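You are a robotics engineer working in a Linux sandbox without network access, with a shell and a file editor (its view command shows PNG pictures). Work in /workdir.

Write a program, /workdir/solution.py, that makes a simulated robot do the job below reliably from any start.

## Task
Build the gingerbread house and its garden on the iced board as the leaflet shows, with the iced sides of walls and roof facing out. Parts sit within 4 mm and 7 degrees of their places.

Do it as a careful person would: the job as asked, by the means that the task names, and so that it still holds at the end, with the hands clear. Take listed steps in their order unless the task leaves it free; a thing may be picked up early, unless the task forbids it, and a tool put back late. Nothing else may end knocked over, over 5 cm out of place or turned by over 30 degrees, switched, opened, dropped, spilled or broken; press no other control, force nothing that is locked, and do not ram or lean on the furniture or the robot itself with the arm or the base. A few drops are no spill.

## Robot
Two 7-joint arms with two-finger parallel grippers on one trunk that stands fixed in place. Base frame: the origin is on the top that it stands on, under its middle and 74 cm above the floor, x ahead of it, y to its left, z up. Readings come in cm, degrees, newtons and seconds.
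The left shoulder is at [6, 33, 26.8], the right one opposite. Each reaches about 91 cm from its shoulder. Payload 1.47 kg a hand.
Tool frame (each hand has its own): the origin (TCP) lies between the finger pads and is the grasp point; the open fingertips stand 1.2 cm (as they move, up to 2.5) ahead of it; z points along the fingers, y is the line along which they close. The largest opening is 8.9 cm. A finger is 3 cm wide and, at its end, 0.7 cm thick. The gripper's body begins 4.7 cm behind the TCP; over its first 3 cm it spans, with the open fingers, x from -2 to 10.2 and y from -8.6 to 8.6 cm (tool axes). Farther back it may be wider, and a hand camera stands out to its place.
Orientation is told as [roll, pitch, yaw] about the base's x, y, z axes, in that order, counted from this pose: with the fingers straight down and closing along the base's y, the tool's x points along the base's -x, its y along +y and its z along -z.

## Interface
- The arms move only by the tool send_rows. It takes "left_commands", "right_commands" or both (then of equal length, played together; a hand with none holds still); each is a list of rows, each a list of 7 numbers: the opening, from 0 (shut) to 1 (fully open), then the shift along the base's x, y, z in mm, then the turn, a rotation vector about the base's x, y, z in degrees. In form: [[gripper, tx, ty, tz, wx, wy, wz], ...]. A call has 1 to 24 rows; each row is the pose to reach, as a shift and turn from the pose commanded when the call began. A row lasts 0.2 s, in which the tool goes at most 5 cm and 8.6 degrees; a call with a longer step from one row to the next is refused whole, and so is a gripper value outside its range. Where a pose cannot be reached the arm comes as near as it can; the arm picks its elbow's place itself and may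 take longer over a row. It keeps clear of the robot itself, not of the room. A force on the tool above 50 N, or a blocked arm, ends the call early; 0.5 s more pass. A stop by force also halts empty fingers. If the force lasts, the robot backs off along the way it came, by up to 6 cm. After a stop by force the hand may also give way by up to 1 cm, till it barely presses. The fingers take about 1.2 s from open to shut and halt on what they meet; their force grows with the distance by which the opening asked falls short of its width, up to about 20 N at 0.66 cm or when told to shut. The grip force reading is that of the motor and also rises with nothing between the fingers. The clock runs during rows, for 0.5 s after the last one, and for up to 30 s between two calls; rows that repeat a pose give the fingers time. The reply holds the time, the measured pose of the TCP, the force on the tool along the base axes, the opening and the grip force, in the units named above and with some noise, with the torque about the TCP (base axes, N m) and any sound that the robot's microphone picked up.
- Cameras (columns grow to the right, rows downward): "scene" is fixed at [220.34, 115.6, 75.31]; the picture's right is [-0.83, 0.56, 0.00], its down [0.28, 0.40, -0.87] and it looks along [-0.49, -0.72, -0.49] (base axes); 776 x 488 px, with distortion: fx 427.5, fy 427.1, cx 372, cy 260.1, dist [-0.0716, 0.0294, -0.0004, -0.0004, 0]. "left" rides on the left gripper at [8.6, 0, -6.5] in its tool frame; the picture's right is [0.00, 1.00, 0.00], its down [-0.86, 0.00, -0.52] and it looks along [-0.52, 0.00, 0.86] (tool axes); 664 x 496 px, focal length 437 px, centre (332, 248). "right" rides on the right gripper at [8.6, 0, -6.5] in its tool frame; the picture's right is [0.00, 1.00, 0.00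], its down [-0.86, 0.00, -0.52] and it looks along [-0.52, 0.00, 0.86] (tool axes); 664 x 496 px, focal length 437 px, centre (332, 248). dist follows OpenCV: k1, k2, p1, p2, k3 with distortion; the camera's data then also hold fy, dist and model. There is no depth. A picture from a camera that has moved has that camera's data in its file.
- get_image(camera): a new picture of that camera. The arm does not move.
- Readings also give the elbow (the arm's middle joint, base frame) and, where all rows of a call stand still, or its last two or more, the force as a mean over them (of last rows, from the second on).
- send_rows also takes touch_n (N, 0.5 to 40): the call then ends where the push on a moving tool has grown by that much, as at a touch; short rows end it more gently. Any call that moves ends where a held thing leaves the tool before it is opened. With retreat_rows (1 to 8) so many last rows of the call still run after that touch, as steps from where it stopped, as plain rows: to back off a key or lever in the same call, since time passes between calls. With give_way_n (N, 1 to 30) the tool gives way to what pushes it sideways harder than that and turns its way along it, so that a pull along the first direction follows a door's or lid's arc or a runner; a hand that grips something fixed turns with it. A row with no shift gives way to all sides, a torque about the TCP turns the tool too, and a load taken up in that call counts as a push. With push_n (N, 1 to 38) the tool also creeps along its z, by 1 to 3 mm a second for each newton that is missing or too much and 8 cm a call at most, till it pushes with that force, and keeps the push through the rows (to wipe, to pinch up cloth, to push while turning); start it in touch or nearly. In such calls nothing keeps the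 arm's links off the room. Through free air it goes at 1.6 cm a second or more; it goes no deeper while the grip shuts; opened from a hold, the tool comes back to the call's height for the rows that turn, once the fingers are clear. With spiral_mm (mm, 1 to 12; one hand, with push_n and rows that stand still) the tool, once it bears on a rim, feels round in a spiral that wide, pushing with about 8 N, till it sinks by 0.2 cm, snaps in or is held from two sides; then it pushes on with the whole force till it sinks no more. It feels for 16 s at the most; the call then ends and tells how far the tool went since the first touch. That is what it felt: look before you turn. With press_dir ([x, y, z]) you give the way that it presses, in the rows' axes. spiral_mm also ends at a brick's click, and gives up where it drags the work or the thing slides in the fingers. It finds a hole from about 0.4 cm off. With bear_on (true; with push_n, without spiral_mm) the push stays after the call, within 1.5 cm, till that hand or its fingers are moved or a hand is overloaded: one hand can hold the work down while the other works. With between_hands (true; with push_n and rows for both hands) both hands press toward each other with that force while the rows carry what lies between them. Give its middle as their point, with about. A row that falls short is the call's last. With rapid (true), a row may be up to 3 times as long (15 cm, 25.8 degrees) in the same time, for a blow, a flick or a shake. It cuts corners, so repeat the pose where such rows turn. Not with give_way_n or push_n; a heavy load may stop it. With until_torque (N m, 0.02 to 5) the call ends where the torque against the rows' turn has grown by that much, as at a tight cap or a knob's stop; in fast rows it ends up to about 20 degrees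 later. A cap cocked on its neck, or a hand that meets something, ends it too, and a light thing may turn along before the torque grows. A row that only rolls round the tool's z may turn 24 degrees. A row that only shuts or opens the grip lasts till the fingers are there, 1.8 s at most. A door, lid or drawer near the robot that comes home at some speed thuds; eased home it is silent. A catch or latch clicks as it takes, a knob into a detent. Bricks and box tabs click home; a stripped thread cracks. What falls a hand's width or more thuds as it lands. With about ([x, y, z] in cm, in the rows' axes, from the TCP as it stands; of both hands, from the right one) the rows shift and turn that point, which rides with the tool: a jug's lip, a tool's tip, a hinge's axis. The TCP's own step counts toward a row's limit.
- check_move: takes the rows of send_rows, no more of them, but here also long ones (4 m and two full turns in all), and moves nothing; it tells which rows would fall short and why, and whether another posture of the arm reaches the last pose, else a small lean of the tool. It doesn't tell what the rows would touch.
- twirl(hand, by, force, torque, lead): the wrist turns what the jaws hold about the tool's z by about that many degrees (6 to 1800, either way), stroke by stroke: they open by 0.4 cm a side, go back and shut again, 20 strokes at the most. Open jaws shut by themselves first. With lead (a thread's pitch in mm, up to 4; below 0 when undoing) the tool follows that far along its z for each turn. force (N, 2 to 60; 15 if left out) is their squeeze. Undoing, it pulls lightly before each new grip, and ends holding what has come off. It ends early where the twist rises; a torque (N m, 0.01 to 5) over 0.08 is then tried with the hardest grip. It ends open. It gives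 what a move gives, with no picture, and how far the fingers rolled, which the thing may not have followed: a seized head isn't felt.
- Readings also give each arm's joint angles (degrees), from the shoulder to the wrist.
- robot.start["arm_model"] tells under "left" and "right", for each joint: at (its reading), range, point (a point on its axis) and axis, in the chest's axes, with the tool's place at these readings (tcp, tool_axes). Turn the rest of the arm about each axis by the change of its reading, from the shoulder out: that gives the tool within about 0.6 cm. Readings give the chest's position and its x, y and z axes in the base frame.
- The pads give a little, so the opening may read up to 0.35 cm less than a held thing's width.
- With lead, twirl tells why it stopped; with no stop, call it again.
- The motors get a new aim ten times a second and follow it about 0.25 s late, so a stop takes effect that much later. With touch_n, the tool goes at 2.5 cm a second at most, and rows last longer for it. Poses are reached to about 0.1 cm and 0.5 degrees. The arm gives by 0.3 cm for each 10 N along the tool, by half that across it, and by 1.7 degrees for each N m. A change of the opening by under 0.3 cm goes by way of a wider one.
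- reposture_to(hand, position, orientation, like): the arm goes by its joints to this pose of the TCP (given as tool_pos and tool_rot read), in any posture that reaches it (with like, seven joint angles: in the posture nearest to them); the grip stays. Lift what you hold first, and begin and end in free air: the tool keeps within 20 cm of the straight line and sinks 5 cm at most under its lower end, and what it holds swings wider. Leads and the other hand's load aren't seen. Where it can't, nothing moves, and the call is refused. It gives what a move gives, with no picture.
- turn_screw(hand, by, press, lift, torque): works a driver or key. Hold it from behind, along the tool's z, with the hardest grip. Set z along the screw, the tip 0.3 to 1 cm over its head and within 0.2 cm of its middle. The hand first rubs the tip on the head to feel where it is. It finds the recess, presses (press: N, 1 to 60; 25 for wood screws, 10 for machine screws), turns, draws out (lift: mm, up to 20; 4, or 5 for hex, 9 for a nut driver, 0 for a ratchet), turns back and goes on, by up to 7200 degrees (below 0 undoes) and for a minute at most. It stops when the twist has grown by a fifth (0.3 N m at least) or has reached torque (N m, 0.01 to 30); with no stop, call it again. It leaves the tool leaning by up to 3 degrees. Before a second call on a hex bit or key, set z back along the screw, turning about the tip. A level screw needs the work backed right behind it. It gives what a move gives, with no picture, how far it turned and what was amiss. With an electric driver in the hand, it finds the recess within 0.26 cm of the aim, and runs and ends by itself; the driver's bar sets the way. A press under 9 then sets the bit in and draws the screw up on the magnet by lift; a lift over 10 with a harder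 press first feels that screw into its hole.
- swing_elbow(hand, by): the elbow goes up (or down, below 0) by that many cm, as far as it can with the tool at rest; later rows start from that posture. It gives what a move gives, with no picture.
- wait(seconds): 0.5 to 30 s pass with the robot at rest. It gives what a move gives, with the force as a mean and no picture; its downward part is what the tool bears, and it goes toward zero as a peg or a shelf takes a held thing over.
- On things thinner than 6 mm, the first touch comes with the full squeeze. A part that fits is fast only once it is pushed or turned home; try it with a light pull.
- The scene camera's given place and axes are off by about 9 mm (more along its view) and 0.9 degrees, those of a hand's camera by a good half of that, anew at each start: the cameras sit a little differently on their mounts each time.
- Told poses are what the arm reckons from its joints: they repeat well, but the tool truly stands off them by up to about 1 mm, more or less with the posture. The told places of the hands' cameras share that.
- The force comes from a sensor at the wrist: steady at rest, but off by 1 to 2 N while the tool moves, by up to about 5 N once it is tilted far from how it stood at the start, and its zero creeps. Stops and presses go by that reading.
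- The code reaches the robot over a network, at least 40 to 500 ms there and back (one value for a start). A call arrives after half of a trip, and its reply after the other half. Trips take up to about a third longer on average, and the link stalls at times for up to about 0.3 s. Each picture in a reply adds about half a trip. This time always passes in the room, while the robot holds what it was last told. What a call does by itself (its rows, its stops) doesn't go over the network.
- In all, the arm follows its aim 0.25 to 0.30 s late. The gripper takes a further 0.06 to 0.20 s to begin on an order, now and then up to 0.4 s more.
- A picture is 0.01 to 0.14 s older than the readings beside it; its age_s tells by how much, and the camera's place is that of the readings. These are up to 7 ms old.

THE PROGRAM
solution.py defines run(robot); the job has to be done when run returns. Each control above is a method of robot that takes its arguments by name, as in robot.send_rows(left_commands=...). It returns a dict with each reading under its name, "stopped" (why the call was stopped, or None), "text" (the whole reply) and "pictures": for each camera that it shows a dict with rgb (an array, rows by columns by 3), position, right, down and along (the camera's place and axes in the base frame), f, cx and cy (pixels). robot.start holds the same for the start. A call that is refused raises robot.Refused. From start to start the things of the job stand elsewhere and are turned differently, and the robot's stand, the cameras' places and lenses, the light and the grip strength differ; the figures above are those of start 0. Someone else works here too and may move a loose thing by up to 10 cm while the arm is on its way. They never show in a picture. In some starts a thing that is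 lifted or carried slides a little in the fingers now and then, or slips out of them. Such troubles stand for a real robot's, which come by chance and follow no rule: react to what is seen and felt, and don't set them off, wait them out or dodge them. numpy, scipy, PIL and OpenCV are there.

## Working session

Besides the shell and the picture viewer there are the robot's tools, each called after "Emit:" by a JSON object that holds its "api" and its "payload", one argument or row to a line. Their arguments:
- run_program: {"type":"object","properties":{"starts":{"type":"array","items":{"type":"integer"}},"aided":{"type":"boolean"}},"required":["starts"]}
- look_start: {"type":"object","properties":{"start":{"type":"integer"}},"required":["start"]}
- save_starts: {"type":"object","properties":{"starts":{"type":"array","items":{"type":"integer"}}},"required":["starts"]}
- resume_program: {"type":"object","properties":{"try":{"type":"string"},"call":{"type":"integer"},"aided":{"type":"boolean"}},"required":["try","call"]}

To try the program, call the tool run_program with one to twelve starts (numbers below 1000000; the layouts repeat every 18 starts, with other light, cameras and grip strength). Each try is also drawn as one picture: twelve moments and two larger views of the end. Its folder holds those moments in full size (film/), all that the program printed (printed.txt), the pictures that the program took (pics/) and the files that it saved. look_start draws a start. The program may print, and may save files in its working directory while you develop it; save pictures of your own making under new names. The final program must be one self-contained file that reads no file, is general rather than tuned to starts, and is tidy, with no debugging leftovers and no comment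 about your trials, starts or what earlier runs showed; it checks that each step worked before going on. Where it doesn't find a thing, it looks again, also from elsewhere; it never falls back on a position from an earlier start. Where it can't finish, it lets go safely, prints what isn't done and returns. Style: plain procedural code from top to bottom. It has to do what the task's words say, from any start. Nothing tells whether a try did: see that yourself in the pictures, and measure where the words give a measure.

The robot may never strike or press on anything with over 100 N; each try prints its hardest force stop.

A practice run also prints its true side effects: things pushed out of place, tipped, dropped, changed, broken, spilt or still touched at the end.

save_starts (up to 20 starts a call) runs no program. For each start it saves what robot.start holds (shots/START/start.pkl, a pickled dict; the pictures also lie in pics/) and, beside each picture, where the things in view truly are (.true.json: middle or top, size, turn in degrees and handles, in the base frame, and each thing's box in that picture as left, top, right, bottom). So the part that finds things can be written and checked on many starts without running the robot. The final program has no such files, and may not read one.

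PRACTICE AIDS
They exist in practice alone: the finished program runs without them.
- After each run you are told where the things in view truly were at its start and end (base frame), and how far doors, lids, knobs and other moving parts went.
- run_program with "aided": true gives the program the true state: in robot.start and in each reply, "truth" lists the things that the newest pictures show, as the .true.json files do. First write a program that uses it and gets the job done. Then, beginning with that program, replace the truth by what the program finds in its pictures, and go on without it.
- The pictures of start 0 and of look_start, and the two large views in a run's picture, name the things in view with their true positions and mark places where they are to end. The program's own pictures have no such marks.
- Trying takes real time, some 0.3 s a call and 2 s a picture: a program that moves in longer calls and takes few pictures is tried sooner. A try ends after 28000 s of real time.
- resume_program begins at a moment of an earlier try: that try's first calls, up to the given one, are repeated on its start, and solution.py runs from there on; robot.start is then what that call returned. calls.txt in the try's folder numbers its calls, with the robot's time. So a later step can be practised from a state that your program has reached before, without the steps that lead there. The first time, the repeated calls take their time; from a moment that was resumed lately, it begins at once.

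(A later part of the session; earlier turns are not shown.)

```bash
cd /workdir && cat src/a_geometry.py src/b_arms.py
```

```text
"""Builds the gingerbread house and its garden on the iced board.

Lengths are in cm and angles in degrees; a pose is a 4 x 4 matrix. In its own frame a part
stands upright on the origin, with x along its width and its iced side toward -y. The board
and the racks have x along their length and their front toward -y.
"""
from functools import lru_cache
from itertools import product
from types import SimpleNamespace

import cv2
import numpy as np
from scipy.spatial import ConvexHull
from scipy.spatial.transform import Rotation


# ---------------------------------------------------------------- poses

X, Y, Z = np.eye(3)


def unit(v):
    v = np.asarray(v, float)
    return v / np.maximum(np.linalg.norm(v, axis=-1, keepdims=True), 1e-12)


def pose(place=(0, 0, 0), axes=np.eye(3)):
    result = np.zeros(np.shape(axes)[:-2] + (4, 4))
    result[..., :3, :3], result[..., :3, 3], result[..., 3, 3] = axes, place, 1
    return result


def shift(x=0.0, y=0.0, z=0.0):
    return pose((x, y, z))


def at_height(frame, height):
    return shift(z=height - frame[2, 3]) @ frame


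def spin(axis, degrees):
    """Rotation matrices about one or many unit axes by one or many angles."""
    cross = np.cross(np.eye(3), np.asarray(axis, float)[..., None, :])
    angle = np.radians(degrees)[..., None, None]
    return np.eye(3) + np.sin(angle) * cross + (1 - np.cos(angle)) * (cross @ cross)


def turn(axis, degrees):
    return pose(axes=spin(axis, degrees))


def inverse(frame):
    return pose(-frame[:3, :3].T @ frame[:3, 3], frame[:3, :3].T)


def carry(frames, points):
    """The points of a frame (or of each of many frames) in the outer frame."""
    return np.asarray(points) @ np.swapaxes(frames[..., :3, :3], -1, -2) + frames[..., None, :3, 3]


def point_of(frame, point):
    return frame[:3, :3] @ np.asarray(point, float) + frame[:3, 3]


def nudged(frame, change, pivot=(0, 0, 0)):
    """The pose shifted by change[:3] and turned by change[3:] about its own point pivot."""
    axes = Rotation.from_rotvec(np.radians(change[..., 3:])).as_matrix() @ frame[:3, :3]
    return pose(point_of(frame, pivot) + change[..., :3] - axes @ np.asarray(pivot, float), axes)


def difference(start, end, pivot=(0, 0, 0)):
    """The change with which nudged() leads from start to end."""
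    turning = Rotation.from_matrix(end[:3, :3] @ start[:3, :3].T).as_rotvec(degrees=True)
    return np.r_[point_of(end, pivot) - point_of(start, pivot), turning]


def apart(start, end, pivot=(0, 0, 0)):
    """The distance and the angle between two poses."""
    change = difference(start, end, pivot)
    return np.linalg.norm(change[:3]), np.linalg.norm(change[3:])


def close_to(start, end, distance, angle, pivot=(0, 0, 0)):
    return all(np.array(apart(start, end, pivot)) <= (distance, angle))


def angle_about(axis, start, end):
    """The angle about the axis that turns start toward end."""
    sine = (np.cross(start, end) * axis).sum(-1)
    cosine = (start * end).sum(-1) - (start * axis).sum(-1) * (end * axis).sum(-1)
    return np.degrees(np.arctan2(sine, cosine))


# ---------------------------------------------------------------- the kit

COMPASS = unit([way for way in product((-1, 0, 1), repeat=3) if any(way)])


def box(xs, ys, zs):
    return np.array(list(product(xs, ys, zs)), float)


def plate(thickness, *outlines):
    """Convex pieces of a flat part, from their outlines in x and z."""
    return [np.array([(x, y, z) for x, z in outline for y in (-thickness / 2, thickness / 2)])
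            for outline in outlines]


def mirrored(outline):
    return [(-x, z) for x, z in outline]


def whole(half):
    return half + mirrored(half)


def pair(outline):
    return outline, mirrored(outline)


def ring(radius, z=0.0, count=20):
    angles = np.arange(count) * 2 * np.pi / count
    return np.c_[radius * np.cos(angles), radius * np.sin(angles), np.full(count, z)]


def skin(corners, spacing):
    """Points that cover the surface of a convex piece."""
    points = [corners]
    for a, b, c in corners[ConvexHull(corners).simplices]:
        n = int(1.5 * max(np.linalg.norm([a - b, b - c, c - a], axis=1)) / spacing) + 1
        i, j = np.triu_indices(n + 1)
        points.append(a + np.outer(i / n, b - a) + np.outer(1 - j / n, c - a))
    points = np.vstack(points)
    return np.vstack([corners, points[np.unique(np.round(points / spacing), axis=0, return_index=True)[1]]])


def facets(pieces, count=500):
    """Points spread evenly over the outside of the pieces, each with its normal and its colour."""
    triangles, normals, colours = [], [], []
    for piece in pieces:
        hull = ConvexHull(piece.corners)
        triangles += list(piece.corners[hull.simplices])
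        normals += list(hull.equations[:, :3])
        colours += [piece.colour] * len(hull.simplices)
    a, b, c = np.swapaxes(triangles, 0, 1)
    areas = np.cumsum(np.linalg.norm(np.cross(b - a, c - a), axis=1))
    steps = np.arange(count) + 0.5
    k = np.searchsorted(areas, steps / count * areas[-1])
    u, v = np.sqrt(steps * 0.7549 % 1)[:, None], (steps * 0.5698 % 1)[:, None]
    points, normals = a[k] + u * (b[k] - a[k] + v * (c[k] - b[k])), np.array(normals)[k]
    outside = np.all([depth_in(piece, points + 0.03 * normals) < 0 for piece in pieces], axis=0)
    return SimpleNamespace(points=points[outside], normals=normals[outside], colours=np.array(colours)[k][outside])


def depth_in(piece, points):
    """How deep the points lie in a convex piece; below zero outside."""
    return -(points @ piece.bounds[:, :3].T + piece.bounds[:, 3]).max(1)


def shape(**coloured_pieces):
    """A rigid shape made of convex pieces, listed by their colours."""
    pieces = []
    for colour, corner_sets in coloured_pieces.items():
        for corners in corner_sets:
            planes = np.unique(np.round(ConvexHull(corners).equations, 4), axis=0)
            bounds = np.r_[planes, np.c_[COMPASS, -(corners @ COMPASS.T).max(0)]]
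            pieces.append(SimpleNamespace(colour=colour, corners=corners, planes=planes, bounds=bounds))
    corners = np.vstack([piece.corners for piece in pieces])
    low, high = corners.min(0), corners.max(0)
    spacing = max(0.35, (high - low).max() / 28)
    return SimpleNamespace(pieces=pieces, corners=corners, low=low, high=high, middle=(low + high) / 2,
                           skin=np.vstack([skin(piece.corners, spacing) for piece in pieces]), facets=facets(pieces))


def gable(*lower_outlines):
    return plate(0.7, *lower_outlines, whole([(6.2, 5.5), (5.94, 6.22), (0, 11.2)]),
                 *pair([(5.94, 6.22), (6.25, 5.3), (7.05, 6.3), (6.45, 6.83)]))


def cane_pieces():
    radius, bend, height = 0.48, 1.03, 6.6
    rings = [carry(shift(bend, 0, height) @ turn(Y, angle) @ shift(-bend), ring(radius, count=12))
             for angle in np.linspace(0, 192, 9)]
    shaft = np.vstack([ring(radius - 0.12), ring(radius, 0.15), ring(radius, height)])
    return [shaft] + [np.vstack(ends) for ends in zip(rings, rings[1:])]


DECKS = ("board", "house rack", "garden rack")
DECK = 1.8          # height of the board and of the racks
SLOT_FLOOR = 0.6    # height of the bottom of their slots
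PITCH = 40.0        # slope of the roof
LEAFLET_SHEET = shift(z=0.5) @ turn(X, -30)

SHAPES = {
    "trunk": shape(dark=[box((-13, 4.3), (-5, 5), (0, 10)), box((-4, 2), (-2.5, 2.5), (10, 100)),
                         box((-60, -15), (-150, 150), (0, 150))]),   # with the unseen room behind it
    "clutter": shape(dark=[box((-60, -17), (-15, 15), (0, 16))]),   # whatever stands beyond the house rack
    "board": shape(white=[box((-13, 13), (-10, 10), (0, DECK))]),
    "house rack": shape(wood=[box((-14, 14), (-11.5, 11.5), (0, DECK))]),
    "garden rack": shape(wood=[box((-13.5, 13.5), (-11.5, 11.5), (0, DECK))]),
    "leaflet": shape(white=[carry(LEAFLET_SHEET, box((-21.5, 21.5), (-0.5, 1), (-0.5, 30.5))),
                            np.r_[box((-18, 18), (2, 21), (0,)), box((-18, 18), (12,), (20,))]]),
    "back gable": shape(brown=gable(whole([(5, 0), (5, 4.75)]), whole([(5, 4.75), (6.25, 5.3), (6.2, 5.5)]))),
    "front gable": shape(brown=gable(*pair([(1.3, 0), (5, 0), (5, 4.75), (1.3, 4.75)]),
                                     *pair([(1.3, 4.75), (5, 4.75), (6.25, 5.3), (6.2, 5.5), (0.8, 5.5)]))),
    "wall": shape(brown=plate(0.7, whole([(3.4, 0), (3.4, 6.4)]))),
    "roof": shape(brown=plate(0.7, whole([(5.5, 0), (5.5, 7.6)]))),
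    "door": shape(red=plate(0.7, whole([(1.3, 0), (1.3, 4.4), (0.75, 5.2)]))),
    "chimney": shape(brown=plate(2.4, *pair([(0, 1.13), (1.35, 0), (1.8, 0), (1.8, 3.6), (0, 3.6)])),
                     white=plate(2.6, whole([(1.9, 3.6), (1.9, 4.0), (1.8, 4.1)]))),
    "tree foot": shape(green=plate(0.6, whole([(1.2, 0), (1.2, 1.3)]), whole([(2.33, 1.3), (1.45, 3.15)]),
                                   whole([(1.82, 3.15), (1.58, 3.65)]),
                                   *pair([(0.35, 3.65), (1.58, 3.65), (1.07, 4.7), (0.35, 4.7)]),
                                   *pair([(0.35, 4.7), (1.33, 4.7), (0.7, 6.0), (0.38, 6.0)]))),
    "tree tip": shape(green=plate(0.6, *pair([(0.35, 0), (2.35, 0), (1.45, 1.9), (0.35, 1.9)]),
                                  *pair([(0.35, 1.9), (1.82, 1.9), (1.58, 2.4), (0.35, 2.4)]),
                                  whole([(1.58, 2.4), (1.07, 3.42)]), whole([(1.35, 3.42), (0.03, 6.25)]))),
    "cane": shape(candy=cane_pieces()),
}
GUMDROP = np.vstack([ring(0.8), ring(0.9, 0.12), ring(0.9, 2.1), ring(0.75, 2.6), ring(0.42, 2.9)])
SHAPES["purple gumdrop"], SHAPES["orange gumdrop"] = shape(purple=[GUMDROP]), shape(orange=[GUMDROP])

# The board's slots (x, y, length along x, length along y) and round holes (x, y, diameter).
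SLOTS = [(0, 7.75, 10.1, 0.8), (0, -0.55, 10.1, 0.8), (-4.65, 3.6, 0.8, 6.9), (4.65, 3.6, 0.8, 6.9),
         (1.8, -2.7, 0.8, 2.7), (-9.5, -4.4, 2.5, 0.7), (9.5, -4.4, 2.5, 0.7)]
HOLES = [(-10.2, 5.6, 1.03), (10.2, 5.6, 1.03)] + [(x, -7.7, 1.9) for x in (-5.4, -1.8, 1.8, 5.4)]
CUTS = shape(brown=[box((x - w / 2, x + w / 2), (y - d / 2, y + d / 2), (DECK - 0.02, DECK))
                    for x, y, w, d in SLOTS + [(*hole, hole[2]) for hole in HOLES]])

# What each rack is cut to hold, and where.
PACKED = {
    "house rack": [("back gable", -7, 9, SLOT_FLOOR), ("front gable", -7, 1.5, SLOT_FLOOR),
                   ("wall", -7, -6.5, SLOT_FLOOR), ("wall", 7, -6.5, SLOT_FLOOR),
                   ("roof", 7, 1.5, SLOT_FLOOR), ("roof", 7, 9, SLOT_FLOOR)],
    "garden rack": [("door", 3.5, 2, SLOT_FLOOR),
                    ("tree foot", -9.5, 2.5, SLOT_FLOOR), ("tree foot", -3, 2.5, SLOT_FLOOR),
                    ("tree tip", -9.5, 8.5, SLOT_FLOOR), ("tree tip", -3, 8.5, SLOT_FLOOR),
                    ("purple gumdrop", -9, -6.5, DECK), ("orange gumdrop", -3, -6.5, DECK),
                    ("purple gumdrop", 3, -6.5, DECK), ("orange gumdrop", 9, -6.5, DECK)],
}
CANE_HOLES = [("garden rack", 9.5, 8.5), ("garden rack", 4, 8.5), ("board", 10.2, 5.6), ("board", -10.2, 5.6)]
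FREE_SPOTS = [("garden rack", (9.5, 1, DECK)), ("house rack", (0, -2.5, DECK)), ("garden rack", (-4, 0, DECK))]


def add_thing(job, kind, local, base=None):
    thing = SimpleNamespace(kind=kind, shape=SHAPES[kind], base=base, local=local, place=None, lost=False)
    job.things.append(thing)
    return thing


def where(thing):
    """The pose of a thing or a tool in the base frame."""
    return thing.local if thing.base is None else where(thing.base) @ thing.local


def middle_of(thing):
    return point_of(where(thing), thing.shape.middle)


def note_pose(thing, frame, base):
    """Records where a thing is, and what it moves along with."""
    thing.base, thing.local = base, frame if base is None else inverse(where(base)) @ frame


def in_hand(part):
    return hasattr(part.base, "hand")


def things_on(job, base):
    return [thing for thing in job.things if thing.base is base]


def things_but(job, *left_out):
    return [thing for thing in job.things if all(thing is not other for other in left_out)]


# ---------------------------------------------------------------- the arms

DOWN = turn(Y, 180)     # the tool's axes at roll, pitch and yaw zero
FULL_GAP = 8.88


def load_arm(start, hand):
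    """An arm's joints and tool as they lie with all joint readings at zero, and its camera."""
    model = start["arm_model"][hand]
    chest = pose(start["chest position"], np.transpose(start["chest axes"]))
    frame, axes, points = chest, [], []
    for axis, point, angle in zip(unit(model["axis"]), np.array(model["point"]), model["at"]):
        axes.append(frame[:3, :3] @ axis)
        points.append(point_of(frame, point))
        frame = frame @ pose(point) @ turn(axis, -angle) @ pose(-point)
    tool = pose(model["tcp"], Rotation.from_matrix(np.transpose(model["tool_axes"])).as_matrix())
    return SimpleNamespace(hand=hand, axes=unit(axes), points=np.array(points), zero_tool=frame @ tool,
                           limits=np.array(model["range"]), base=None, bound_for=[], swing=0, asked_gap=FULL_GAP,
                           mount=inverse(chest @ tool) @ told_camera(start["pictures"][hand]), mount_error=np.eye(4))


def told_camera(picture):
    axes = np.transpose([picture["right"], picture["down"], picture["along"]])
    return pose(picture["position"], Rotation.from_matrix(axes).as_matrix())


def link_frames(arm, postures):
    """For many postures: how each of the seven links has moved from zero, and the tool's pose."""
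    frames = [np.tile(np.eye(4), (len(postures), 1, 1))]
    for axis, point, angles in zip(arm.axes, arm.points, np.transpose(postures)):
        joint = frames[0].copy()
        joint[:, :3, :3] = spin(axis, angles)
        joint[:, :3, 3] = point - joint[:, :3, :3] @ point
        frames.append(frames[-1] @ joint)
    return frames[1:] + [frames[-1] @ arm.zero_tool]


def tool_at(arm, posture):
    return link_frames(arm, [posture])[-1][0]


def postures_for(arm, tool):
    """The postures that reach a pose, found in closed form for a sweep of the last joint."""
    axes, (shoulder, elbow, wrist, flange) = arm.axes, arm.points[[0, 3, 5, 6]]
    moved = tool @ inverse(arm.zero_tool)
    q7 = np.arange(-166.0, 167.0, 2.0)
    hand = moved[:3, :3] @ spin(axes[6], -q7)
    reach = point_of(moved, flange) + hand @ (wrist - flange) - shoulder
    upper, fore = elbow - shoulder, wrist - elbow
    cosine = ((reach ** 2).sum(1) - upper @ upper - fore @ fore) / (2 * np.linalg.norm(upper) * np.linalg.norm(fore))
    within = np.abs(cosine) < 0.95
    if not within.any():
        return np.zeros((0, 7))
    q7, hand, reach = q7[within], hand[within], unit(reach[within])
    q4 = angle_about(axes[3], fore, upper) + np.degrees(np.arccos(cosine[within]))
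    bent = spin(axes[3], q4)
    span = unit(upper + bent @ fore)
    swing = unit(np.cross(span, reach))
    aimed = spin(swing, angle_about(swing, span, reach))
    roll_axis, pitch_axis = aimed @ bent @ axes[4], hand @ axes[5]
    along_roll, along_pitch = (roll_axis * reach).sum(1), (pitch_axis * reach).sum(1)
    ratio = -along_roll * along_pitch / np.sqrt(np.maximum((1 - along_roll ** 2) * (1 - along_pitch ** 2), 1e-9))
    found = []
    for side, lean in product((1, -1), (1, -1)):
        swivel = angle_about(reach, roll_axis, pitch_axis) + side * np.degrees(np.arccos(np.clip(ratio, -1, 1)))
        ball = spin(reach, swivel) @ aimed
        q1 = angle_about(axes[0], lean * np.cross(axes[1], axes[2]), ball @ axes[2])
        rest = spin(axes[0], -q1) @ ball
        q2 = angle_about(axes[1], axes[2], rest @ axes[2])
        q3 = angle_about(axes[2], axes[1], spin(axes[1], -q2) @ rest @ axes[1])
        rest = np.swapaxes(ball @ bent, 1, 2) @ hand
        q5 = angle_about(axes[4], axes[5], rest @ axes[5])
        q6 = angle_about(axes[5], axes[6], spin(axes[4], -q5) @ rest @ axes[6])
        found.append(np.c_[q1, q2, q3, q4, q5, q6, q7][np.abs(ratio) < 1])
    found = np.vstack(found)
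    return found[((found > arm.limits[:, 0] + 6) & (found < arm.limits[:, 1] - 6)).all(1)]


def awkwardness(arm, postures):
    """Low for postures with the elbow up and the joints away from their ends."""
    postures = np.atleast_2d(postures)
    elbow_height = carry(link_frames(arm, postures)[2], arm.points[3:4])[:, 0, 2]
    middle, width = np.array([(0, 0, 0, 110, 0, 75, 0), (110, 70, 50, 70, 90, 70, 170)])
    return ((((postures - middle) / width) ** 2).sum(1) + (np.maximum(48 - elbow_height, 0) / 8) ** 2
            + 3 * (postures[:, 0] < arm.swing))


# ---------------------------------------------------------------- room to move

HAND_BODY = [np.r_[box((-2.2, 2.2), (-5.2, 5.2), (-4.7,)), box((-3.6, 3.6), (-4.5, 4.5), (-15,))],
             box((-5.6, -3.2), (-2.2, 2.2), (-11.5, -7.6)), box((7.2, 10.9), (-1.4, 1.4), (-9.6, -6.1)),
             np.r_[box((3,), (-0.6, 0.6), (-12.7, -11.2)), box((8,), (-0.6, 0.6), (-9.5, -8))]]


def fingertip(gap):
    """How far the fingertips stand ahead of the TCP; the fingers swing on links."""
    return np.sqrt(5.47 ** 2 - (gap / 2 - 0.94) ** 2) - 2.97


def finger_pieces(gap):
    tip, half = fingertip(gap), gap / 2
    one = [box((-1.5, 1.5), (half, half + 0.7), (tip - 3.75, tip)),
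           box((-0.9, 0.9), (half + 0.7, half + 1.35), (tip - 5, tip - 0.8)),
           np.r_[box((-1.4, 1.4), (half + 0.2, half + 1.5), (tip - 3.9,)), box((-1.4, 1.4), (1.3, 2.7), (-4.7,))],
           np.r_[box((-0.7, 0.7), (half + 1.4,), (tip - 3.9, tip - 5)),
                 box((-0.7, 0.7), (5.45 + 0.37 * gap,), (-3.4 - 0.3 * gap, -5 - 0.3 * gap))]]
    return one + [piece * (1, -1, 1) for piece in one]


@lru_cache(maxsize=None)
def hand_balls(gap):
    """The gripper with its camera as balls in the tool frame: x, y, z, radius."""
    fingers = np.vstack([skin(piece, 0.55) for piece in finger_pieces(gap)])
    body = np.vstack([skin(piece, 1.0) for piece in HAND_BODY])
    return np.r_[np.c_[fingers, np.zeros(len(fingers))], np.c_[body, np.full(len(body), 0.3)]]


def carry_balls(frames, balls):
    centres = carry(np.asarray(frames), balls[:, :3]).reshape(-1, 3)
    return np.c_[centres, np.resize(balls[:, 3], len(centres))]


def chain(start, end, radius):
    return np.c_[np.linspace(start, end, 6), np.full(6, radius)]


def link_balls(arm, postures):
    """Balls round the column, the upper arm, the forearm and the wrist, with the motors at their sides."""
    frames = link_frames(arm, postures)
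    shoulder, elbow, wrist, flange = arm.points[[0, 3, 5, 6]]
    outward = np.sign(shoulder[1]) * Y
    return [chain(shoulder * (1, 1, 0), shoulder, 6.5),
            np.r_[carry_balls(frames[1], chain(shoulder, shoulder - 4 * outward + 10 * Z, 5)),
                  carry_balls(frames[2], chain(shoulder + 10 * Z, elbow, 5)),
                  carry_balls(frames[2], chain(elbow, elbow + 7 * outward, 5))],
            carry_balls(frames[3], chain(wrist - 25 * Z, wrist, 5)),
            carry_balls(frames[5], np.r_[chain(wrist - 4 * Y, wrist + 4 * Y, 5.5), chain(flange - 11 * Z, flange, 5)])]


def free_swing(job, arm):
    """How far outward the first joint can turn before the motor inside the shoulder comes near anything."""
    shoulder = arm.points[0]
    for angle in range(20, -180, -5):
        motor = shoulder + spin(arm.axes[0], angle) @ (-7.5 * np.sign(shoulder[1]) * Y)
        if clearance(np.r_[motor, 5][None], job.things) < 0.5:
            break
    return angle + 10


def clearance(balls, things, table=True, enough=3.0):
    """The least distance of the balls from the things and the table, up to what is enough."""
    least = min(enough, (balls[:, 2] - balls[:, 3]).min()) if table else enough
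    for thing in things:
        frame = where(thing)
        near = balls[balls[:, 2] - balls[:, 3] < carry(frame, thing.shape.corners)[:, 2].max() + least]
        local = carry(inverse(frame), near[:, :3])
        inside = np.maximum(thing.shape.low - local, local - thing.shape.high).max(1) - near[:, 3] < least
        if inside.any():
            for piece in thing.shape.pieces:
                least = min(least, (-depth_in(piece, local[inside]) - near[inside, 3]).min())
    return least


def ball_gap(some, others):
    squares = (some[:, :3] ** 2).sum(1)[:, None] + (others[:, :3] ** 2).sum(1) - 2 * some[:, :3] @ others[:, :3].T
    return (np.sqrt(np.maximum(squares, 0)) - some[:, 3:] - others[:, 3]).min()


def part_balls(part, frame):
    return np.c_[carry(frame, part.shape.skin), np.zeros(len(part.shape.skin))]


def other_arm(job, arm):
    return job.arms[arm is job.arms[0]]


def arm_clearance(job, arm, postures, with_other=True):
    """The room that the links have toward the things, and that the hand has toward the robot."""
    column, upper, fore, wrist = link_balls(arm, postures)
    coarse = hand_balls(FULL_GAP)[::25] + (0, 0, 0, 1)
    hand = carry_balls(link_frames(arm, postures)[-1], coarse)
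    other = other_arm(job, arm)
    claimed = [other.posture] + other.bound_for
    others = link_balls(other, claimed) + [carry_balls(link_frames(other, claimed)[-1], coarse)]
    others = np.vstack(others) if with_other else others[0]
    return min(clearance(np.r_[upper, fore, wrist], things_but(job, *things_on(job, arm))),
               ball_gap(np.r_[hand, wrist], column), ball_gap(np.r_[hand, wrist, fore], others) - 2)


def moving_clearance(job, arm, postures):
    """The room that the arm, its hand and its load have in these postures."""
    held = things_on(job, arm)
    balls = np.vstack([hand_balls(round(arm.gap, 1))[::3]] + [part_balls(part, part.local)[::3] for part in held])
    return min(clearance(carry_balls(link_frames(arm, postures)[-1], balls), things_but(job, *held)),
               arm_clearance(job, arm, postures))


def best_posture(job, arm, tool, near=None, with_other=True):
    """A comfortable posture for a pose that keeps the links clear, or None."""
    postures = postures_for(arm, tool)
    if not len(postures):
        return None
    cost = awkwardness(arm, postures)
    usable = cost < 9
    if near is not None:
        cost = cost + (((postures - near) / 150) ** 2).sum(1)
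    for posture in postures[usable][np.argsort(cost[usable])][:40:5]:
        if arm_clearance(job, arm, [posture], with_other) > 1.0:
            return posture
    return None


def joint_path(start, end):
    return np.linspace(start, end, int(np.abs((end - start) * (1, 1, 1, 1, 0.6, 0.6, 0.3)).max() / 1.5) + 2)


def raised(arm, posture, height):
    """A like posture with the tool at least that high, drawn in as far as it has to be."""
    tool = tool_at(arm, posture)
    tool[2, 3] = max(tool[2, 3], height)
    inward = unit((arm.points[0] - tool[:3, 3]) * (1, 1, 0))
    for drawn_in in (0, 4, 8, 14, -6):
        postures = postures_for(arm, pose(inward * drawn_in) @ tool)
        if len(postures):
            nearest = postures[np.argmin(((postures - posture) ** 2).sum(1))]
            if np.abs(nearest - posture).max() < 70:
                return nearest
    return posture


def plan_route(job, arm, goal):
    """Postures that lead to the goal with the joints turning evenly between them, or None."""
    start, known = arm.posture, {}
    at_ends = [moving_clearance(job, arm, [end]) - 0.3 for end in (start, goal)]

    def leg_is_clear(a, b):
        key = a.tobytes() + b.tobytes()
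        if key not in known:
            needed = min([1.5] + [room for room, end in zip(at_ends, (start, goal)) if a is end or b is end])
            known[key] = moving_clearance(job, arm, joint_path(a, b)) > needed
        return known[key]

    if leg_is_clear(start, goal):
        return [goal]
    for height in (22, 29, 36, 44):
        first, middle, last = (raised(arm, q, height) for q in (start, (start + goal) / 2, goal))
        for via in ([middle], [first], [last], [first, last], [first, middle, last]):
            if all(leg_is_clear(a, b) for a, b in zip([start] + via, via + [goal])):
                return via + [goal]
    first, last = (raised(arm, end, 29) for end in (start, goal))
    before, after = [first] * bool(leg_is_clear(start, first)), [last] * bool(leg_is_clear(last, goal))
    random = np.random.default_rng(0)
    for spread in np.linspace(3, 25, 40):
        aside = start + (goal - start) * np.round(random.uniform(size=7) * 2) / 2 + random.normal(size=7) * spread
        via = before + [np.clip(aside, arm.limits[:, 0] + 8, arm.limits[:, 1] - 8)] + after
        if all(leg_is_clear(a, b) for a, b in zip([start] + via, via + [goal])):
            return via + [goal]
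    return None


# ---------------------------------------------------------------- moving

def note_readings(job, reply):
    for arm in job.arms:
        angles = Rotation.from_euler("xyz", reply[arm.hand + "_tool_rot"], degrees=True)
        arm.local = pose(reply[arm.hand + "_tool_pos"], angles.as_matrix()) @ DOWN
        arm.posture = np.array(reply[arm.hand + "_joint angles"], float)
        arm.gap = reply[arm.hand + "_finger_gap"]
        arm.squeeze = reply[arm.hand + "_grasp_force"]
    return not reply["stopped"]


def glide(job, arm, *goals, gap=None, step=2.5, turn_step=6.0, rest=0, **options):
    """Moves the tool in straight lines through the goals. False if it was stopped on the way."""
    arm.asked_gap = arm.asked_gap if gap is None else gap
    tools = [where(arm)]
    for goal in goals:
        start = tools[-1]
        count = int(max(np.array(apart(start, goal)) / (step, turn_step))) + 1
        tools += [nudged(start, difference(start, goal) * k / count) for k in range(1, count + 1)]
    tools = tools[1:] + tools[-1:] * rest
    for first in range(0, len(tools), 24):
        if not close_to(where(arm), tools[first], 4.9, 8.5):
            return False
        opening = float(np.clip(arm.asked_gap / FULL_GAP, 0, 1))
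        rows = [[opening] + (difference(where(arm), tool) * (10, 10, 10, 1, 1, 1)).tolist()
                for tool in tools[first:first + 24]]
        if not note_readings(job, job.robot.send_rows(**{arm.hand + "_commands": rows}, **options)):
            return False
    return True


def set_gap(job, arm, gap):
    glide(job, arm, gap=gap, rest=1)


def travel(job, arm, goal):
    """Takes the arm through free air into a posture. False if it can't get there."""
    route = plan_route(job, arm, goal)
    for posture in route or []:
        tool = tool_at(arm, posture)
        angles = Rotation.from_matrix((tool @ DOWN)[:3, :3]).as_euler("xyz", degrees=True)
        try:
            note_readings(job, job.robot.reposture_to(hand=arm.hand, position=tool[:3, 3].tolist(),
                                                      orientation=angles.tolist(), like=posture.tolist()))
        except job.robot.Refused:
            glide(job, arm, *link_frames(arm, joint_path(arm.posture, posture)[:0:-2][::-1])[-1], step=4)
        if not close_to(where(arm), tool, 1.0, 4.0):
            return False
    return route is not None


def park(job, arm):
    """Puts an arm high up in front of its own shoulder, out of the other's way."""
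    side = np.sign(arm.points[0, 1])
    for offset, yaw in product(((24, side * 19, 12), (28, side * 4, 16)), (-90, 0, 90, 180)):
        spot = arm.points[0] + offset
        if np.linalg.norm(where(arm)[:3, 3] - spot) < 3:
            return
        posture = best_posture(job, arm, pose(spot) @ turn(Z, side * yaw) @ DOWN, arm.posture)
        if posture is not None and posture[0] > arm.swing and travel(job, arm, posture):
            return
```

```bash
cd /workdir && cat src/c_vision.py
```

```text
# ---------------------------------------------------------------- pictures

@lru_cache(maxsize=None)
def hand_shape(gap):
    return shape(dark=finger_pieces(gap) + HAND_BODY[:2])


def take_picture(job, arm):
    picture = job.robot.get_image(camera=arm.hand)["pictures"][arm.hand]
    told = told_camera(picture)
    hands = [SimpleNamespace(shape=hand_shape(round(one.gap, 1)), base=None, local=where(one)) for one in job.arms]
    view = SimpleNamespace(arm=arm, told=told, eye=told @ arm.mount_error, hands=hands,
                           rgb=np.asarray(picture["rgb"], np.float32), focal=picture["f"],
                           centre=np.array([picture["cx"], picture["cy"]]) - 0.5)
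    note_background(job, view)
    return view


def note_background(job, view):
    """Marks where a view shows known things, and where these are white."""
    view.covered, view.maps = silhouettes(view, job.things, 4), {}
    view.whites = silhouettes(view, [thing for thing in job.things if thing.kind in ("board", "leaflet")], 2)


def project(view, points, eye=None):
    """The pixels at which points of the base frame show."""
    eye = view.eye if eye is None else eye
    seen = (points - eye[:3, 3]) @ eye[:3, :3]
    return seen[..., :2] / np.maximum(seen[..., 2:], 0.5) * view.focal + view.centre


def on_plane(view, pixel, height):
    ray = view.eye[:3, :3] @ np.r_[(pixel - view.centre) / view.focal, 1]
    return view.eye[:3, 3] + ray * (height - view.eye[2, 3]) / min(ray[2], -0.05)


def sample(image, pixels):
    """The values of an image at a grid of pixels; zero outside."""
    return cv2.remap(image, np.asarray(pixels, np.float32), None, cv2.INTER_LINEAR)


def in_picture(view, pixels, margin=0):
    return ((pixels >= margin) & (pixels <= np.array(view.rgb.shape[1::-1]) - 1 - margin)).all(-1)


def blur(image, sigma):
    return cv2.GaussianBlur(image, (0, 0), sigma)


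def morph(image, operation, size, outline=cv2.MORPH_RECT):
    return cv2.morphologyEx(image, operation, cv2.getStructuringElement(outline, (int(size) | 1,) * 2))


def bridged(image, length):
    """A map from 0 to 1 with the straight gaps up to a length filled."""
    image, half, results = morph(np.uint8(255 * image), cv2.MORPH_DILATE, 3), int(length / 2), []
    for end in np.round(ring(half, count=24)[:12, :2]).astype(int):
        line = cv2.line(np.zeros((2 * half + 1,) * 2, np.uint8), (half + end).tolist(), (half - end).tolist(), 1)
        results.append(cv2.morphologyEx(image, cv2.MORPH_CLOSE, line | line[::-1, ::-1]))
    return np.max(results, 0) / 255


def ramp(values, zero, one):
    return np.clip((values - zero) / (one - zero), 0, 1)


def silhouettes(view, things, widened=0):
    """A mask of the pixels that the things cover."""
    mask = np.zeros(view.rgb.shape[:2], np.uint8)
    for thing in things:
        for piece in thing.shape.pieces:
            corners = carry(where(thing), piece.corners)
            if ((corners - view.eye[:3, 3]) @ view.eye[:3, 2]).min() > 1:
                cv2.fillConvexPoly(mask, cv2.convexHull(project(view, corners).round().astype(np.int32)), 1)
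    return morph(mask, cv2.MORPH_DILATE, 2 * widened) > 0


def hidden(eye, points, things, margin=0.0):
    """Which points can't be seen from the eye because one of the things is in the way."""
    result = np.zeros(len(points), bool)
    for thing in things:
        to_thing = inverse(where(thing))
        starts, end = carry(to_thing, points), point_of(to_thing, eye[:3, 3])
        for piece in thing.shape.pieces:
            outside = starts @ piece.planes[:, :3].T + piece.planes[:, 3] - margin
            rate = (end - starts) @ piece.planes[:, :3].T + 1e-9
            enters = np.where(rate < 0, -outside / rate, 0).max(1)
            leaves = np.where(rate > 0, -outside / rate, 1).min(1)
            result |= np.maximum(enters, 0.005) < leaves
    return result


def table_light(light, bare, size):
    """How light the bare table is round each pixel."""
    level = np.median(light[bare]) if bare.mean() > 0.01 else 5.1
    bare, window = np.float32(bare & (light > level - 0.25)), (int(size), int(size))
    return level + cv2.blur(np.minimum(light - level, 0.2) * bare, window) / (cv2.blur(bare, window) + 0.05)


def colour_map(view, colour):
    """For each pixel, from 0 to 1, how much it looks like one of the kit's colours."""
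    if not view.maps:
        red, green, blue = np.moveaxis(np.log(blur(view.rgb, 0.8) + 8), 2, 0)
        light = (red + green + blue) / 3
        grey = (np.abs(red - green) < 0.15) & (np.abs(green - blue) < 0.15) & (light > 4.6)
        cast = [np.median(tint[grey]) if grey.mean() > 0.03 else 0 for tint in (red - green, green - blue)]
        reddish, yellowish = red - green - cast[0], green - blue - cast[1]
        plain, lit = ramp(np.hypot(reddish, yellowish), 0.35, 0.15), ramp(np.maximum(red, green), 3.4, 3.8)
        per_cm = view.focal * -min(view.eye[2, 2], -0.5) / max(view.eye[2, 3] - 2, 12)
        bright = ramp(light - table_light(light, grey & ~view.covered, 9 * per_cm), 0.08, 0.22) * plain
        bright[view.whites] *= 0.3
        doubtful = plain * np.where(view.whites, 0.85, 0.4)
        stripes = ramp(reddish - 2 * np.abs(yellowish), 0.04, 0.16) * ramp(red, 4.6, 5.0)
        redder, yellower = (tint - morph(tint, cv2.MORPH_OPEN, 7) for tint in (reddish, yellowish))
        spiral = ramp(redder - 1.5 * yellower, 0.03, 0.09) * ramp(red, 4.4, 4.7) * (yellowish < 0.25)
        paper = morph(blue, cv2.MORPH_CLOSE, 5 * per_cm)
        baked = ramp(reddish + 0.15 * (red - 5), 0.35, 0.47) * ramp(yellowish - 0.4 * reddish, 0.0, 0.15)
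        view.maps.update(
            brown=baked * ramp(reddish, 0.95, 0.75), orange=baked * ramp(red, 4.5, 4.8),
            white=np.maximum(bright, doubtful * ramp(light, 4.5, 4.8)),
            wood=ramp(np.abs(reddish) + np.abs(yellowish), 0.2, 0.55) * lit,
            green=ramp(-reddish, 0.05, 0.35) * lit,
            red=ramp(reddish - 0.5 * np.abs(yellowish), 0.2, 0.4) * ramp(yellowish, -0.3, -0.1) * ramp(red, 3.9, 4.3),
            purple=ramp(-yellowish, 0.0, 0.4) * ramp(reddish, 0.1, 0.3) * lit,
            stripes=stripes, ink=ramp(paper - blue, 0.3, 1.1) * ramp(paper, 4.7, 5.1),
            candy=np.max([bright, morph(stripes, cv2.MORPH_CLOSE, 0.5 * per_cm),
                          bridged(spiral, 2.2 * per_cm) * np.maximum(doubtful, spiral)], 0))
    return view.maps[colour].astype(np.float32, copy=False)


# ---------------------------------------------------------------- fitting shapes to pictures

def edges_near(view, points, normals, inside, reach):
    """Looks along each normal for the place where the map `inside` falls off.

    Gives a mask of the points for which there is one, and the pixels of the edges.
    """
    steps = np.arange(-reach - 3, reach + 3.01, 0.5)
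    start, rows = project(view, points), np.arange(len(points))
    lines = start[:, None] + normals[:, None] * steps[:, None]
    values = cv2.blur(sample(inside, lines), (3, 1))
    fall = values[:, :-12] + values[:, 3:-9] - values[:, 9:-3] - values[:, 12:]
    rough = np.argmax(fall * (1 - 0.5 * (steps[6:-6] / reach) ** 2), axis=1)
    change = np.linalg.norm(np.gradient(cv2.GaussianBlur(sample(view.rgb, lines), (9, 1), 1.5), axis=1), axis=2)
    peak = rough + 2 + np.argmax(change[rows[:, None], rough[:, None] + np.arange(2, 11)], axis=1)
    before, at, after = (change[rows, peak + k] for k in (-1, 0, 1))
    fine = steps[peak] + np.clip(0.25 * (after - before) / np.maximum(2 * at - before - after, 1e-3), -0.5, 0.5)
    found = (fall[rows, rough] > 0.6) & in_picture(view, lines).all(1)
    return found, start + normals * fine[:, None]


def outline(view, form, frame, spacing):
    """Points of a shape on its outline in a view, with outward normals in the picture and colours."""
    points, normals, colours = [np.zeros((0, 3))], [np.zeros((0, 2))], []
    for piece in form.pieces:
        pixels = project(view, carry(frame, piece.corners))
        order = cv2.convexHull(pixels.astype(np.float32), returnPoints=False)[:, 0]
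        order = np.r_[order, order[0]]
        sides = np.diff(pixels[order], axis=0)
        way = np.r_[0, np.cumsum(np.linalg.norm(sides, axis=1))]
        marks = np.arange(1, way[-1], max(spacing, way[-1] / 250))
        points.append(np.transpose([np.interp(marks, way, column) for column in piece.corners[order].T]))
        normals.append(unit(sides[np.searchsorted(way, marks) - 1][:, ::-1] * (1, -1)))
        colours += [piece.colour] * len(marks)
    points, normals = np.vstack(points), np.vstack(normals)
    beside = carry(frame, points) + 0.1 * normals @ view.eye[:3, :2].T
    beyond = beside + 20 * unit(beside - view.eye[:3, 3])
    colours, free = np.array(colours), ~hidden(view.eye, beside, [SimpleNamespace(shape=form, base=None, local=frame)])
    for colour in set(colours):
        alike = SimpleNamespace(pieces=[piece for piece in form.pieces if piece.colour == colour])
        free &= (colours != colour) | ~hidden(view.eye, beyond, [SimpleNamespace(shape=alike, base=None, local=frame)])
    return points[free], normals[free], colours[free]


def rims():
    """Points on the rims of the board's slots and holes, with their outward directions."""
    points, outward = [], []
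    for x, y, diameter in HOLES:
        points += list(ring(diameter / 2, DECK, 16) + (x, y, 0))
        outward += list(ring(1, count=16))
    for (x, y, *size), (across, along), side in product(SLOTS, ((X, Y), (Y, X)), (-1, 1)):
        half = np.r_[size, 0] / 2
        for way in np.linspace(0.22 - half @ along, half @ along - 0.22, int(3 + 2 * half @ along)):
            points.append((x, y, DECK) + side * across * half + way * along)
            outward.append(side * across)
    return np.array(points), np.array(outward)


RIMS = rims()


def lookalikes(job, thing):
    """The things against which a baked part has no outline, among them the insides of the board's slots."""
    baked = [one for one in job.things if one.shape.pieces[0].colour in ("brown", "orange")]
    if all(one is not thing for one in baked):
        return []
    return [one for one in baked if one is not thing] + [SimpleNamespace(shape=CUTS, base=job.board, local=np.eye(4))]


def edge_marks(job, view, thing, reach):
    """The edges of a thing that a view shows near where its record has them.

    A close view counts as if it were taken from farther away, as the camera's place is not exact.
    """
    frame = where(thing)
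    zoom = np.clip(24 / np.linalg.norm(middle_of(thing) - view.eye[:3, 3]), 1, 2.5)
    if thing.kind == "board":
        points, outward = RIMS
        along = project(view, carry(frame, points + 0.01 * np.cross(outward, Z))) - project(view, carry(frame, points))
        normals, colours, zoom = unit(along[:, ::-1] * (1, -1)), np.full(len(points), "ink"), 1
    else:
        points, normals, colours = outline(view, thing.shape, frame, 3.5 * zoom)
    placed, reach = carry(frame, points), round(reach * zoom)
    visible = in_picture(view, project(view, placed), reach + 3)
    column, row = (project(view, placed) + 3 * normals)[visible].round().astype(int).T
    visible[visible] = ~silhouettes(view, lookalikes(job, thing), 3)[row, column]
    visible[visible] = ~hidden(view.eye, placed[visible], things_but(job, thing), 0.12)
    visible[visible] = ~hidden(view.eye, placed[visible], view.hands, 0.12)
    found, pixels = np.zeros(len(points), bool), np.zeros((len(points), 2))
    for colour in set(colours[visible]):
        these = visible & (colours == colour)
        found[these], pixels[these] = edges_near(view, placed[these], normals[these], colour_map(view, colour), reach)
    return SimpleNamespace(view=view, points=placed[found], pixels=pixels[found], normals=normals[found] / zoom,
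                           sought=visible.sum())


def misses(marks, motion=np.eye(4), eye=None):
    """By how many pixels the model's edges, after a motion, lie outside the ones that were seen."""
    return ((project(marks.view, carry(motion, marks.points), eye) - marks.pixels) * marks.normals).sum(1)


def agreement(job, views, things, within=1.8):
    """How many of the edge points in sight lie where the records have them, out of how many, and their share."""
    seen = [edge_marks(job, view, thing, within + 1.2) for view in views for thing in things]
    count = sum((1 / (1 + (misses(marks) / within) ** 4)).sum() for marks in seen)
    sought = sum(marks.sought for marks in seen)
    return SimpleNamespace(count=count, sought=sought, share=count / max(sought, 15))


def fit(job, views, thing, leeway, reaches=(8, 5, 3), riders=(), axes=np.eye(3), pivot=None):
    """Moves the record of a thing onto its edges in the views, and tells how well they agree.

    The leeway is how far it may be off along and about the given axes. Riders move with it.
    Each view may show it a little fatter or thinner than it is.
    """
    start, pivot = where(thing), thing.shape.middle if pivot is None else pivot

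    def moved(x):
        change = x[:6] * leeway
        return nudged(start, np.r_[axes @ change[:3], axes @ change[3:]], pivot)

    def residuals(x, seen, undo):
        motion = moved(x) @ undo
        return np.concatenate([misses(marks, motion) + 0.4 * x[6 + k] for k, marks in seen])

    x = np.zeros(6 + len(views))
    for reach in reaches:
        seen = [(k, edge_marks(job, view, one, reach)) for k, view in enumerate(views) for one in (thing, *riders)]
        x = solve(residuals, x, reach / 4, seen, inverse(where(thing)))
        note_pose(thing, moved(x), thing.base)
    return agreement(job, views, (thing, *riders))


def solve(residuals, x, scale, *arguments):
    """Least squares that discounts outliers and holds each unknown to about one unit."""
    for _ in range(6):
        now = residuals(x, *arguments)
        slopes = np.transpose([(residuals(x + 1e-3 * step, *arguments) - now) / 1e-3 for step in np.eye(len(x))])
        weighted = slopes.T / (scale ** 2 + now ** 2)
        x = x - np.linalg.solve(weighted @ slopes + np.eye(len(x)), weighted @ now + x)
    return x


def evidence(job, views, part):
    """For each view and colour of a part: from -1 to 1, how much each pixel speaks for the part being there."""
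    maps = []
    for view in views:
        others = [thing for thing in things_but(job, part) if thing.kind not in DECKS]
        free = ~silhouettes(view, others + lookalikes(job, part) + view.hands, 3)
        for colour in sorted(set(part.shape.facets.colours)):
            filled = morph(colour_map(view, colour), cv2.MORPH_CLOSE, 5)
            maps.append((view, colour, np.float32((2 * filled - 1) * free)))
    return maps


def likeness(maps, form, frames):
    """For many poses of a shape: how much of its colours the views show where it would be."""
    facet, scores = form.facets, 0.0
    for view, colour, image in maps:
        these = facet.colours == colour
        points = carry(frames, facet.points[these])
        normals = facet.normals[these] @ np.swapaxes(frames[:, :3, :3], 1, 2)
        facing = np.maximum((unit(view.eye[:3, 3] - points) * normals).sum(2), 0)
        scores += (sample(image, project(view, points)) * facing).sum(1)
    return 4 * scores / len(facet.points) / len(maps) * len(set(facet.colours))


def search(maps, form, guesses, leeway, axes=np.eye(3), keep=4):
    """The likeliest poses of a shape, best first, by refining the best guesses in ever smaller steps."""
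    guesses, random, found = np.array(guesses), np.random.default_rng(0), []
    scores = np.concatenate([likeness(maps, form, some) for some in np.array_split(guesses, len(guesses) // 300 + 1)])
    for _ in range(min(keep, len(guesses))):
        best = guesses[np.argmax(scores)]
        scores[(guesses[:, :3, :3] * best[:3, :3]).sum((1, 2)) > 2.6] -= 1
        for scale in 0.8 ** np.arange(12):
            changes = random.normal(size=(50, 6)) * leeway * scale
            changes[0] = 0
            changes = np.c_[changes[:, :3] @ axes.T, changes[:, 3:] @ axes.T]
            tried = likeness(maps, form, nudged(best, changes, form.middle))
            best = nudged(best, changes[np.argsort(-tried)[:4]].mean(0), form.middle)
        found.append((likeness(maps, form, best[None])[0], best))
    return sorted(found, key=lambda entry: -entry[0])


def calibrate(job, arm, views):
    """Finds how a hand's camera really sits, from views of the board with the wrist turned."""
    start_board, start_error = where(job.board), arm.mount_error

    def unpack(x):
        return (nudged(start_board, x[:6] * (1, 1, 0.01, 0.02, 0.02, 3)),
                start_error @ nudged(np.eye(4), x[6:12] * (0.5, 0.5, 0.5, 1, 1, 1)))

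    def residuals(x, seen, undo):
        board, error = unpack(x)
        return np.concatenate([misses(marks, board @ back, marks.view.told @ error) + 0.3 * x[12]
                               for marks, back in zip(seen, undo)])

    seen, undo = [], []
    for view in views:
        job.board.local = locate([view], board_pattern(), start_board)[1]
        if fit(job, [view], job.board, (1, 1, 0.5, 1, 1, 3), (6, 4, 3)).share > 0.5:
            seen.append(edge_marks(job, view, job.board, 3))
            undo.append(inverse(job.board.local))
    job.board.local = start_board
    if len(seen) < 3:
        return False
    x = np.zeros(13)
    for scale in (10, 1):
        x = solve(residuals, x, scale, seen, undo)
    job.board.local, arm.mount_error = unpack(x)
    return np.median(np.abs(residuals(x, seen, undo))) < 0.7


# ---------------------------------------------------------------- finding the large things

PLAN_CORNER, PLAN_SIZE, PLAN_SCALE = np.array([-20, -100]), (120, 200), 2.5


def plan_view(views, colour, height):
    """A colour's map as seen from straight above at a height: rows along x, columns along y."""
    cells = np.indices((np.array(PLAN_SIZE) * PLAN_SCALE).astype(int)).transpose(1, 2, 0) / PLAN_SCALE + PLAN_CORNER
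    points = np.dstack([cells, np.full(cells.shape[:2], height)])
    total, weight = 0.0, 1e-3
    for view in views:
        pixels, free = project(view, points), np.float32(~silhouettes(view, view.hands, 25))
        total = total + sample(blur(colour_map(view, colour), 1.5) * free, pixels)
        weight = weight + sample(free, pixels)
    return total / weight


def locate(views, pattern, near=None):
    """The score and the pose on the table at which a pattern matches the views best.

    A pattern is a list of layers: a colour, a height, spots that have the colour, spots that don't.
    """
    plans = [blur(plan_view(views, colour, height), 0.8) for colour, height, _, _ in pattern]
    radius = int(max(np.linalg.norm(np.r_[have, lack], axis=1).max() for _, _, have, lack in pattern) * PLAN_SCALE) + 2
    yaws = np.arange(0, 360, 4) if near is None else angle_about(Z, X, near[:3, 0]) + np.arange(-4, 5, 2)
    best = (-np.inf, None)
    for yaw in yaws:
        score = 0.0
        for plan, (_, _, have, lack) in zip(plans, pattern):
            kernel = np.zeros((2 * radius + 1,) * 2, np.float32)
            for spots, sign in ((have, 1), (lack, -1)):
                cells = np.round(spots @ spin(Z, yaw)[:2, :2].T * PLAN_SCALE).astype(int) + radius
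                np.add.at(kernel, tuple(cells.T), sign / len(spots) / len(pattern))
            score = score + cv2.filter2D(plan, -1, kernel, borderType=cv2.BORDER_CONSTANT)
        if score.max() > best[0]:
            cell = np.array(np.unravel_index(score.argmax(), score.shape))
            best = (score.max(), shift(*(cell / PLAN_SCALE + PLAN_CORNER)) @ turn(Z, yaw))
    return best


def patch(x, y, width, depth, spacing=0.4):
    return np.array(list(product(np.linspace(x - width / 2, x + width / 2, int(width / spacing) + 2),
                                 np.linspace(y - depth / 2, y + depth / 2, int(depth / spacing) + 2))))


def surround(x, y, width, depth, by):
    spots = patch(0, 0, width + 2 * by, depth + 2 * by)
    return spots[(np.abs(spots) > (width / 2, depth / 2)).any(1)] + (x, y)


def board_pattern():
    cuts = SLOTS + [(x, y, 0.85 * diameter, 0.85 * diameter) for x, y, diameter in HOLES]
    return [("ink", DECK, np.vstack([patch(x, y, w - 0.3, d - 0.3) for x, y, w, d in cuts]),
             np.vstack([surround(x, y, w + 1, d + 1, 1.2) for x, y, w, d in cuts]))]


def rack_pattern(kind):
    width, depth, _ = SHAPES[kind].high - SHAPES[kind].low
    packed = [(SHAPES[part], x, y) for part, x, y, _ in PACKED[kind]]
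    layers = [("wood", DECK, surround(0, 0, width - 6, depth - 6, 2.7), surround(0, 0, width + 1, depth + 1, 1.5))]
    for colour in sorted({form.pieces[0].colour for form, _, _ in packed} & {"brown", "green", "purple"}):
        cuts = [(x, y, form.high[0], form.high[1]) for form, x, y in packed if form.pieces[0].colour == colour]
        layers.append((colour, 3.2, np.vstack([patch(*cut) for cut in cuts]), patch(0, 0, width, depth, 1.0)))
    return layers


def leaflet_pattern():
    """The title and the rows of drawings, by their height on the sheet, their middles and their width."""
    rows = [(4.5, (-16.2, -2.5, 11.9), 2.5), (13.5, (-16, 0, 8.2, 16.2), 2.0), (22, (-7.3, 0.3, 8, 16), 2.0),
            (28.4, (-14, -6, 2, 7), 6.0)]
    layers = []
    for height, middles, width in rows:
        _, y, z = point_of(LEAFLET_SHEET, (0, 0, height))
        blanks = (14, 17, 19) if height > 27 else (-10, 5.5, 18.5) if height < 9 else (-20.3, -12, -4, 4, 12)
        layers.append(("ink", z, np.vstack([patch(x, y, width, 0.5) for x in middles]),
                       np.vstack([patch(x, y, 0.8, 1.0) for x in blanks])))
    return layers


PATTERNS = {"leaflet": (leaflet_pattern(), 0.27), "board": (board_pattern(), 0.2),
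            "house rack": (rack_pattern("house rack"), 0.45), "garden rack": (rack_pattern("garden rack"), 0.5)}
```

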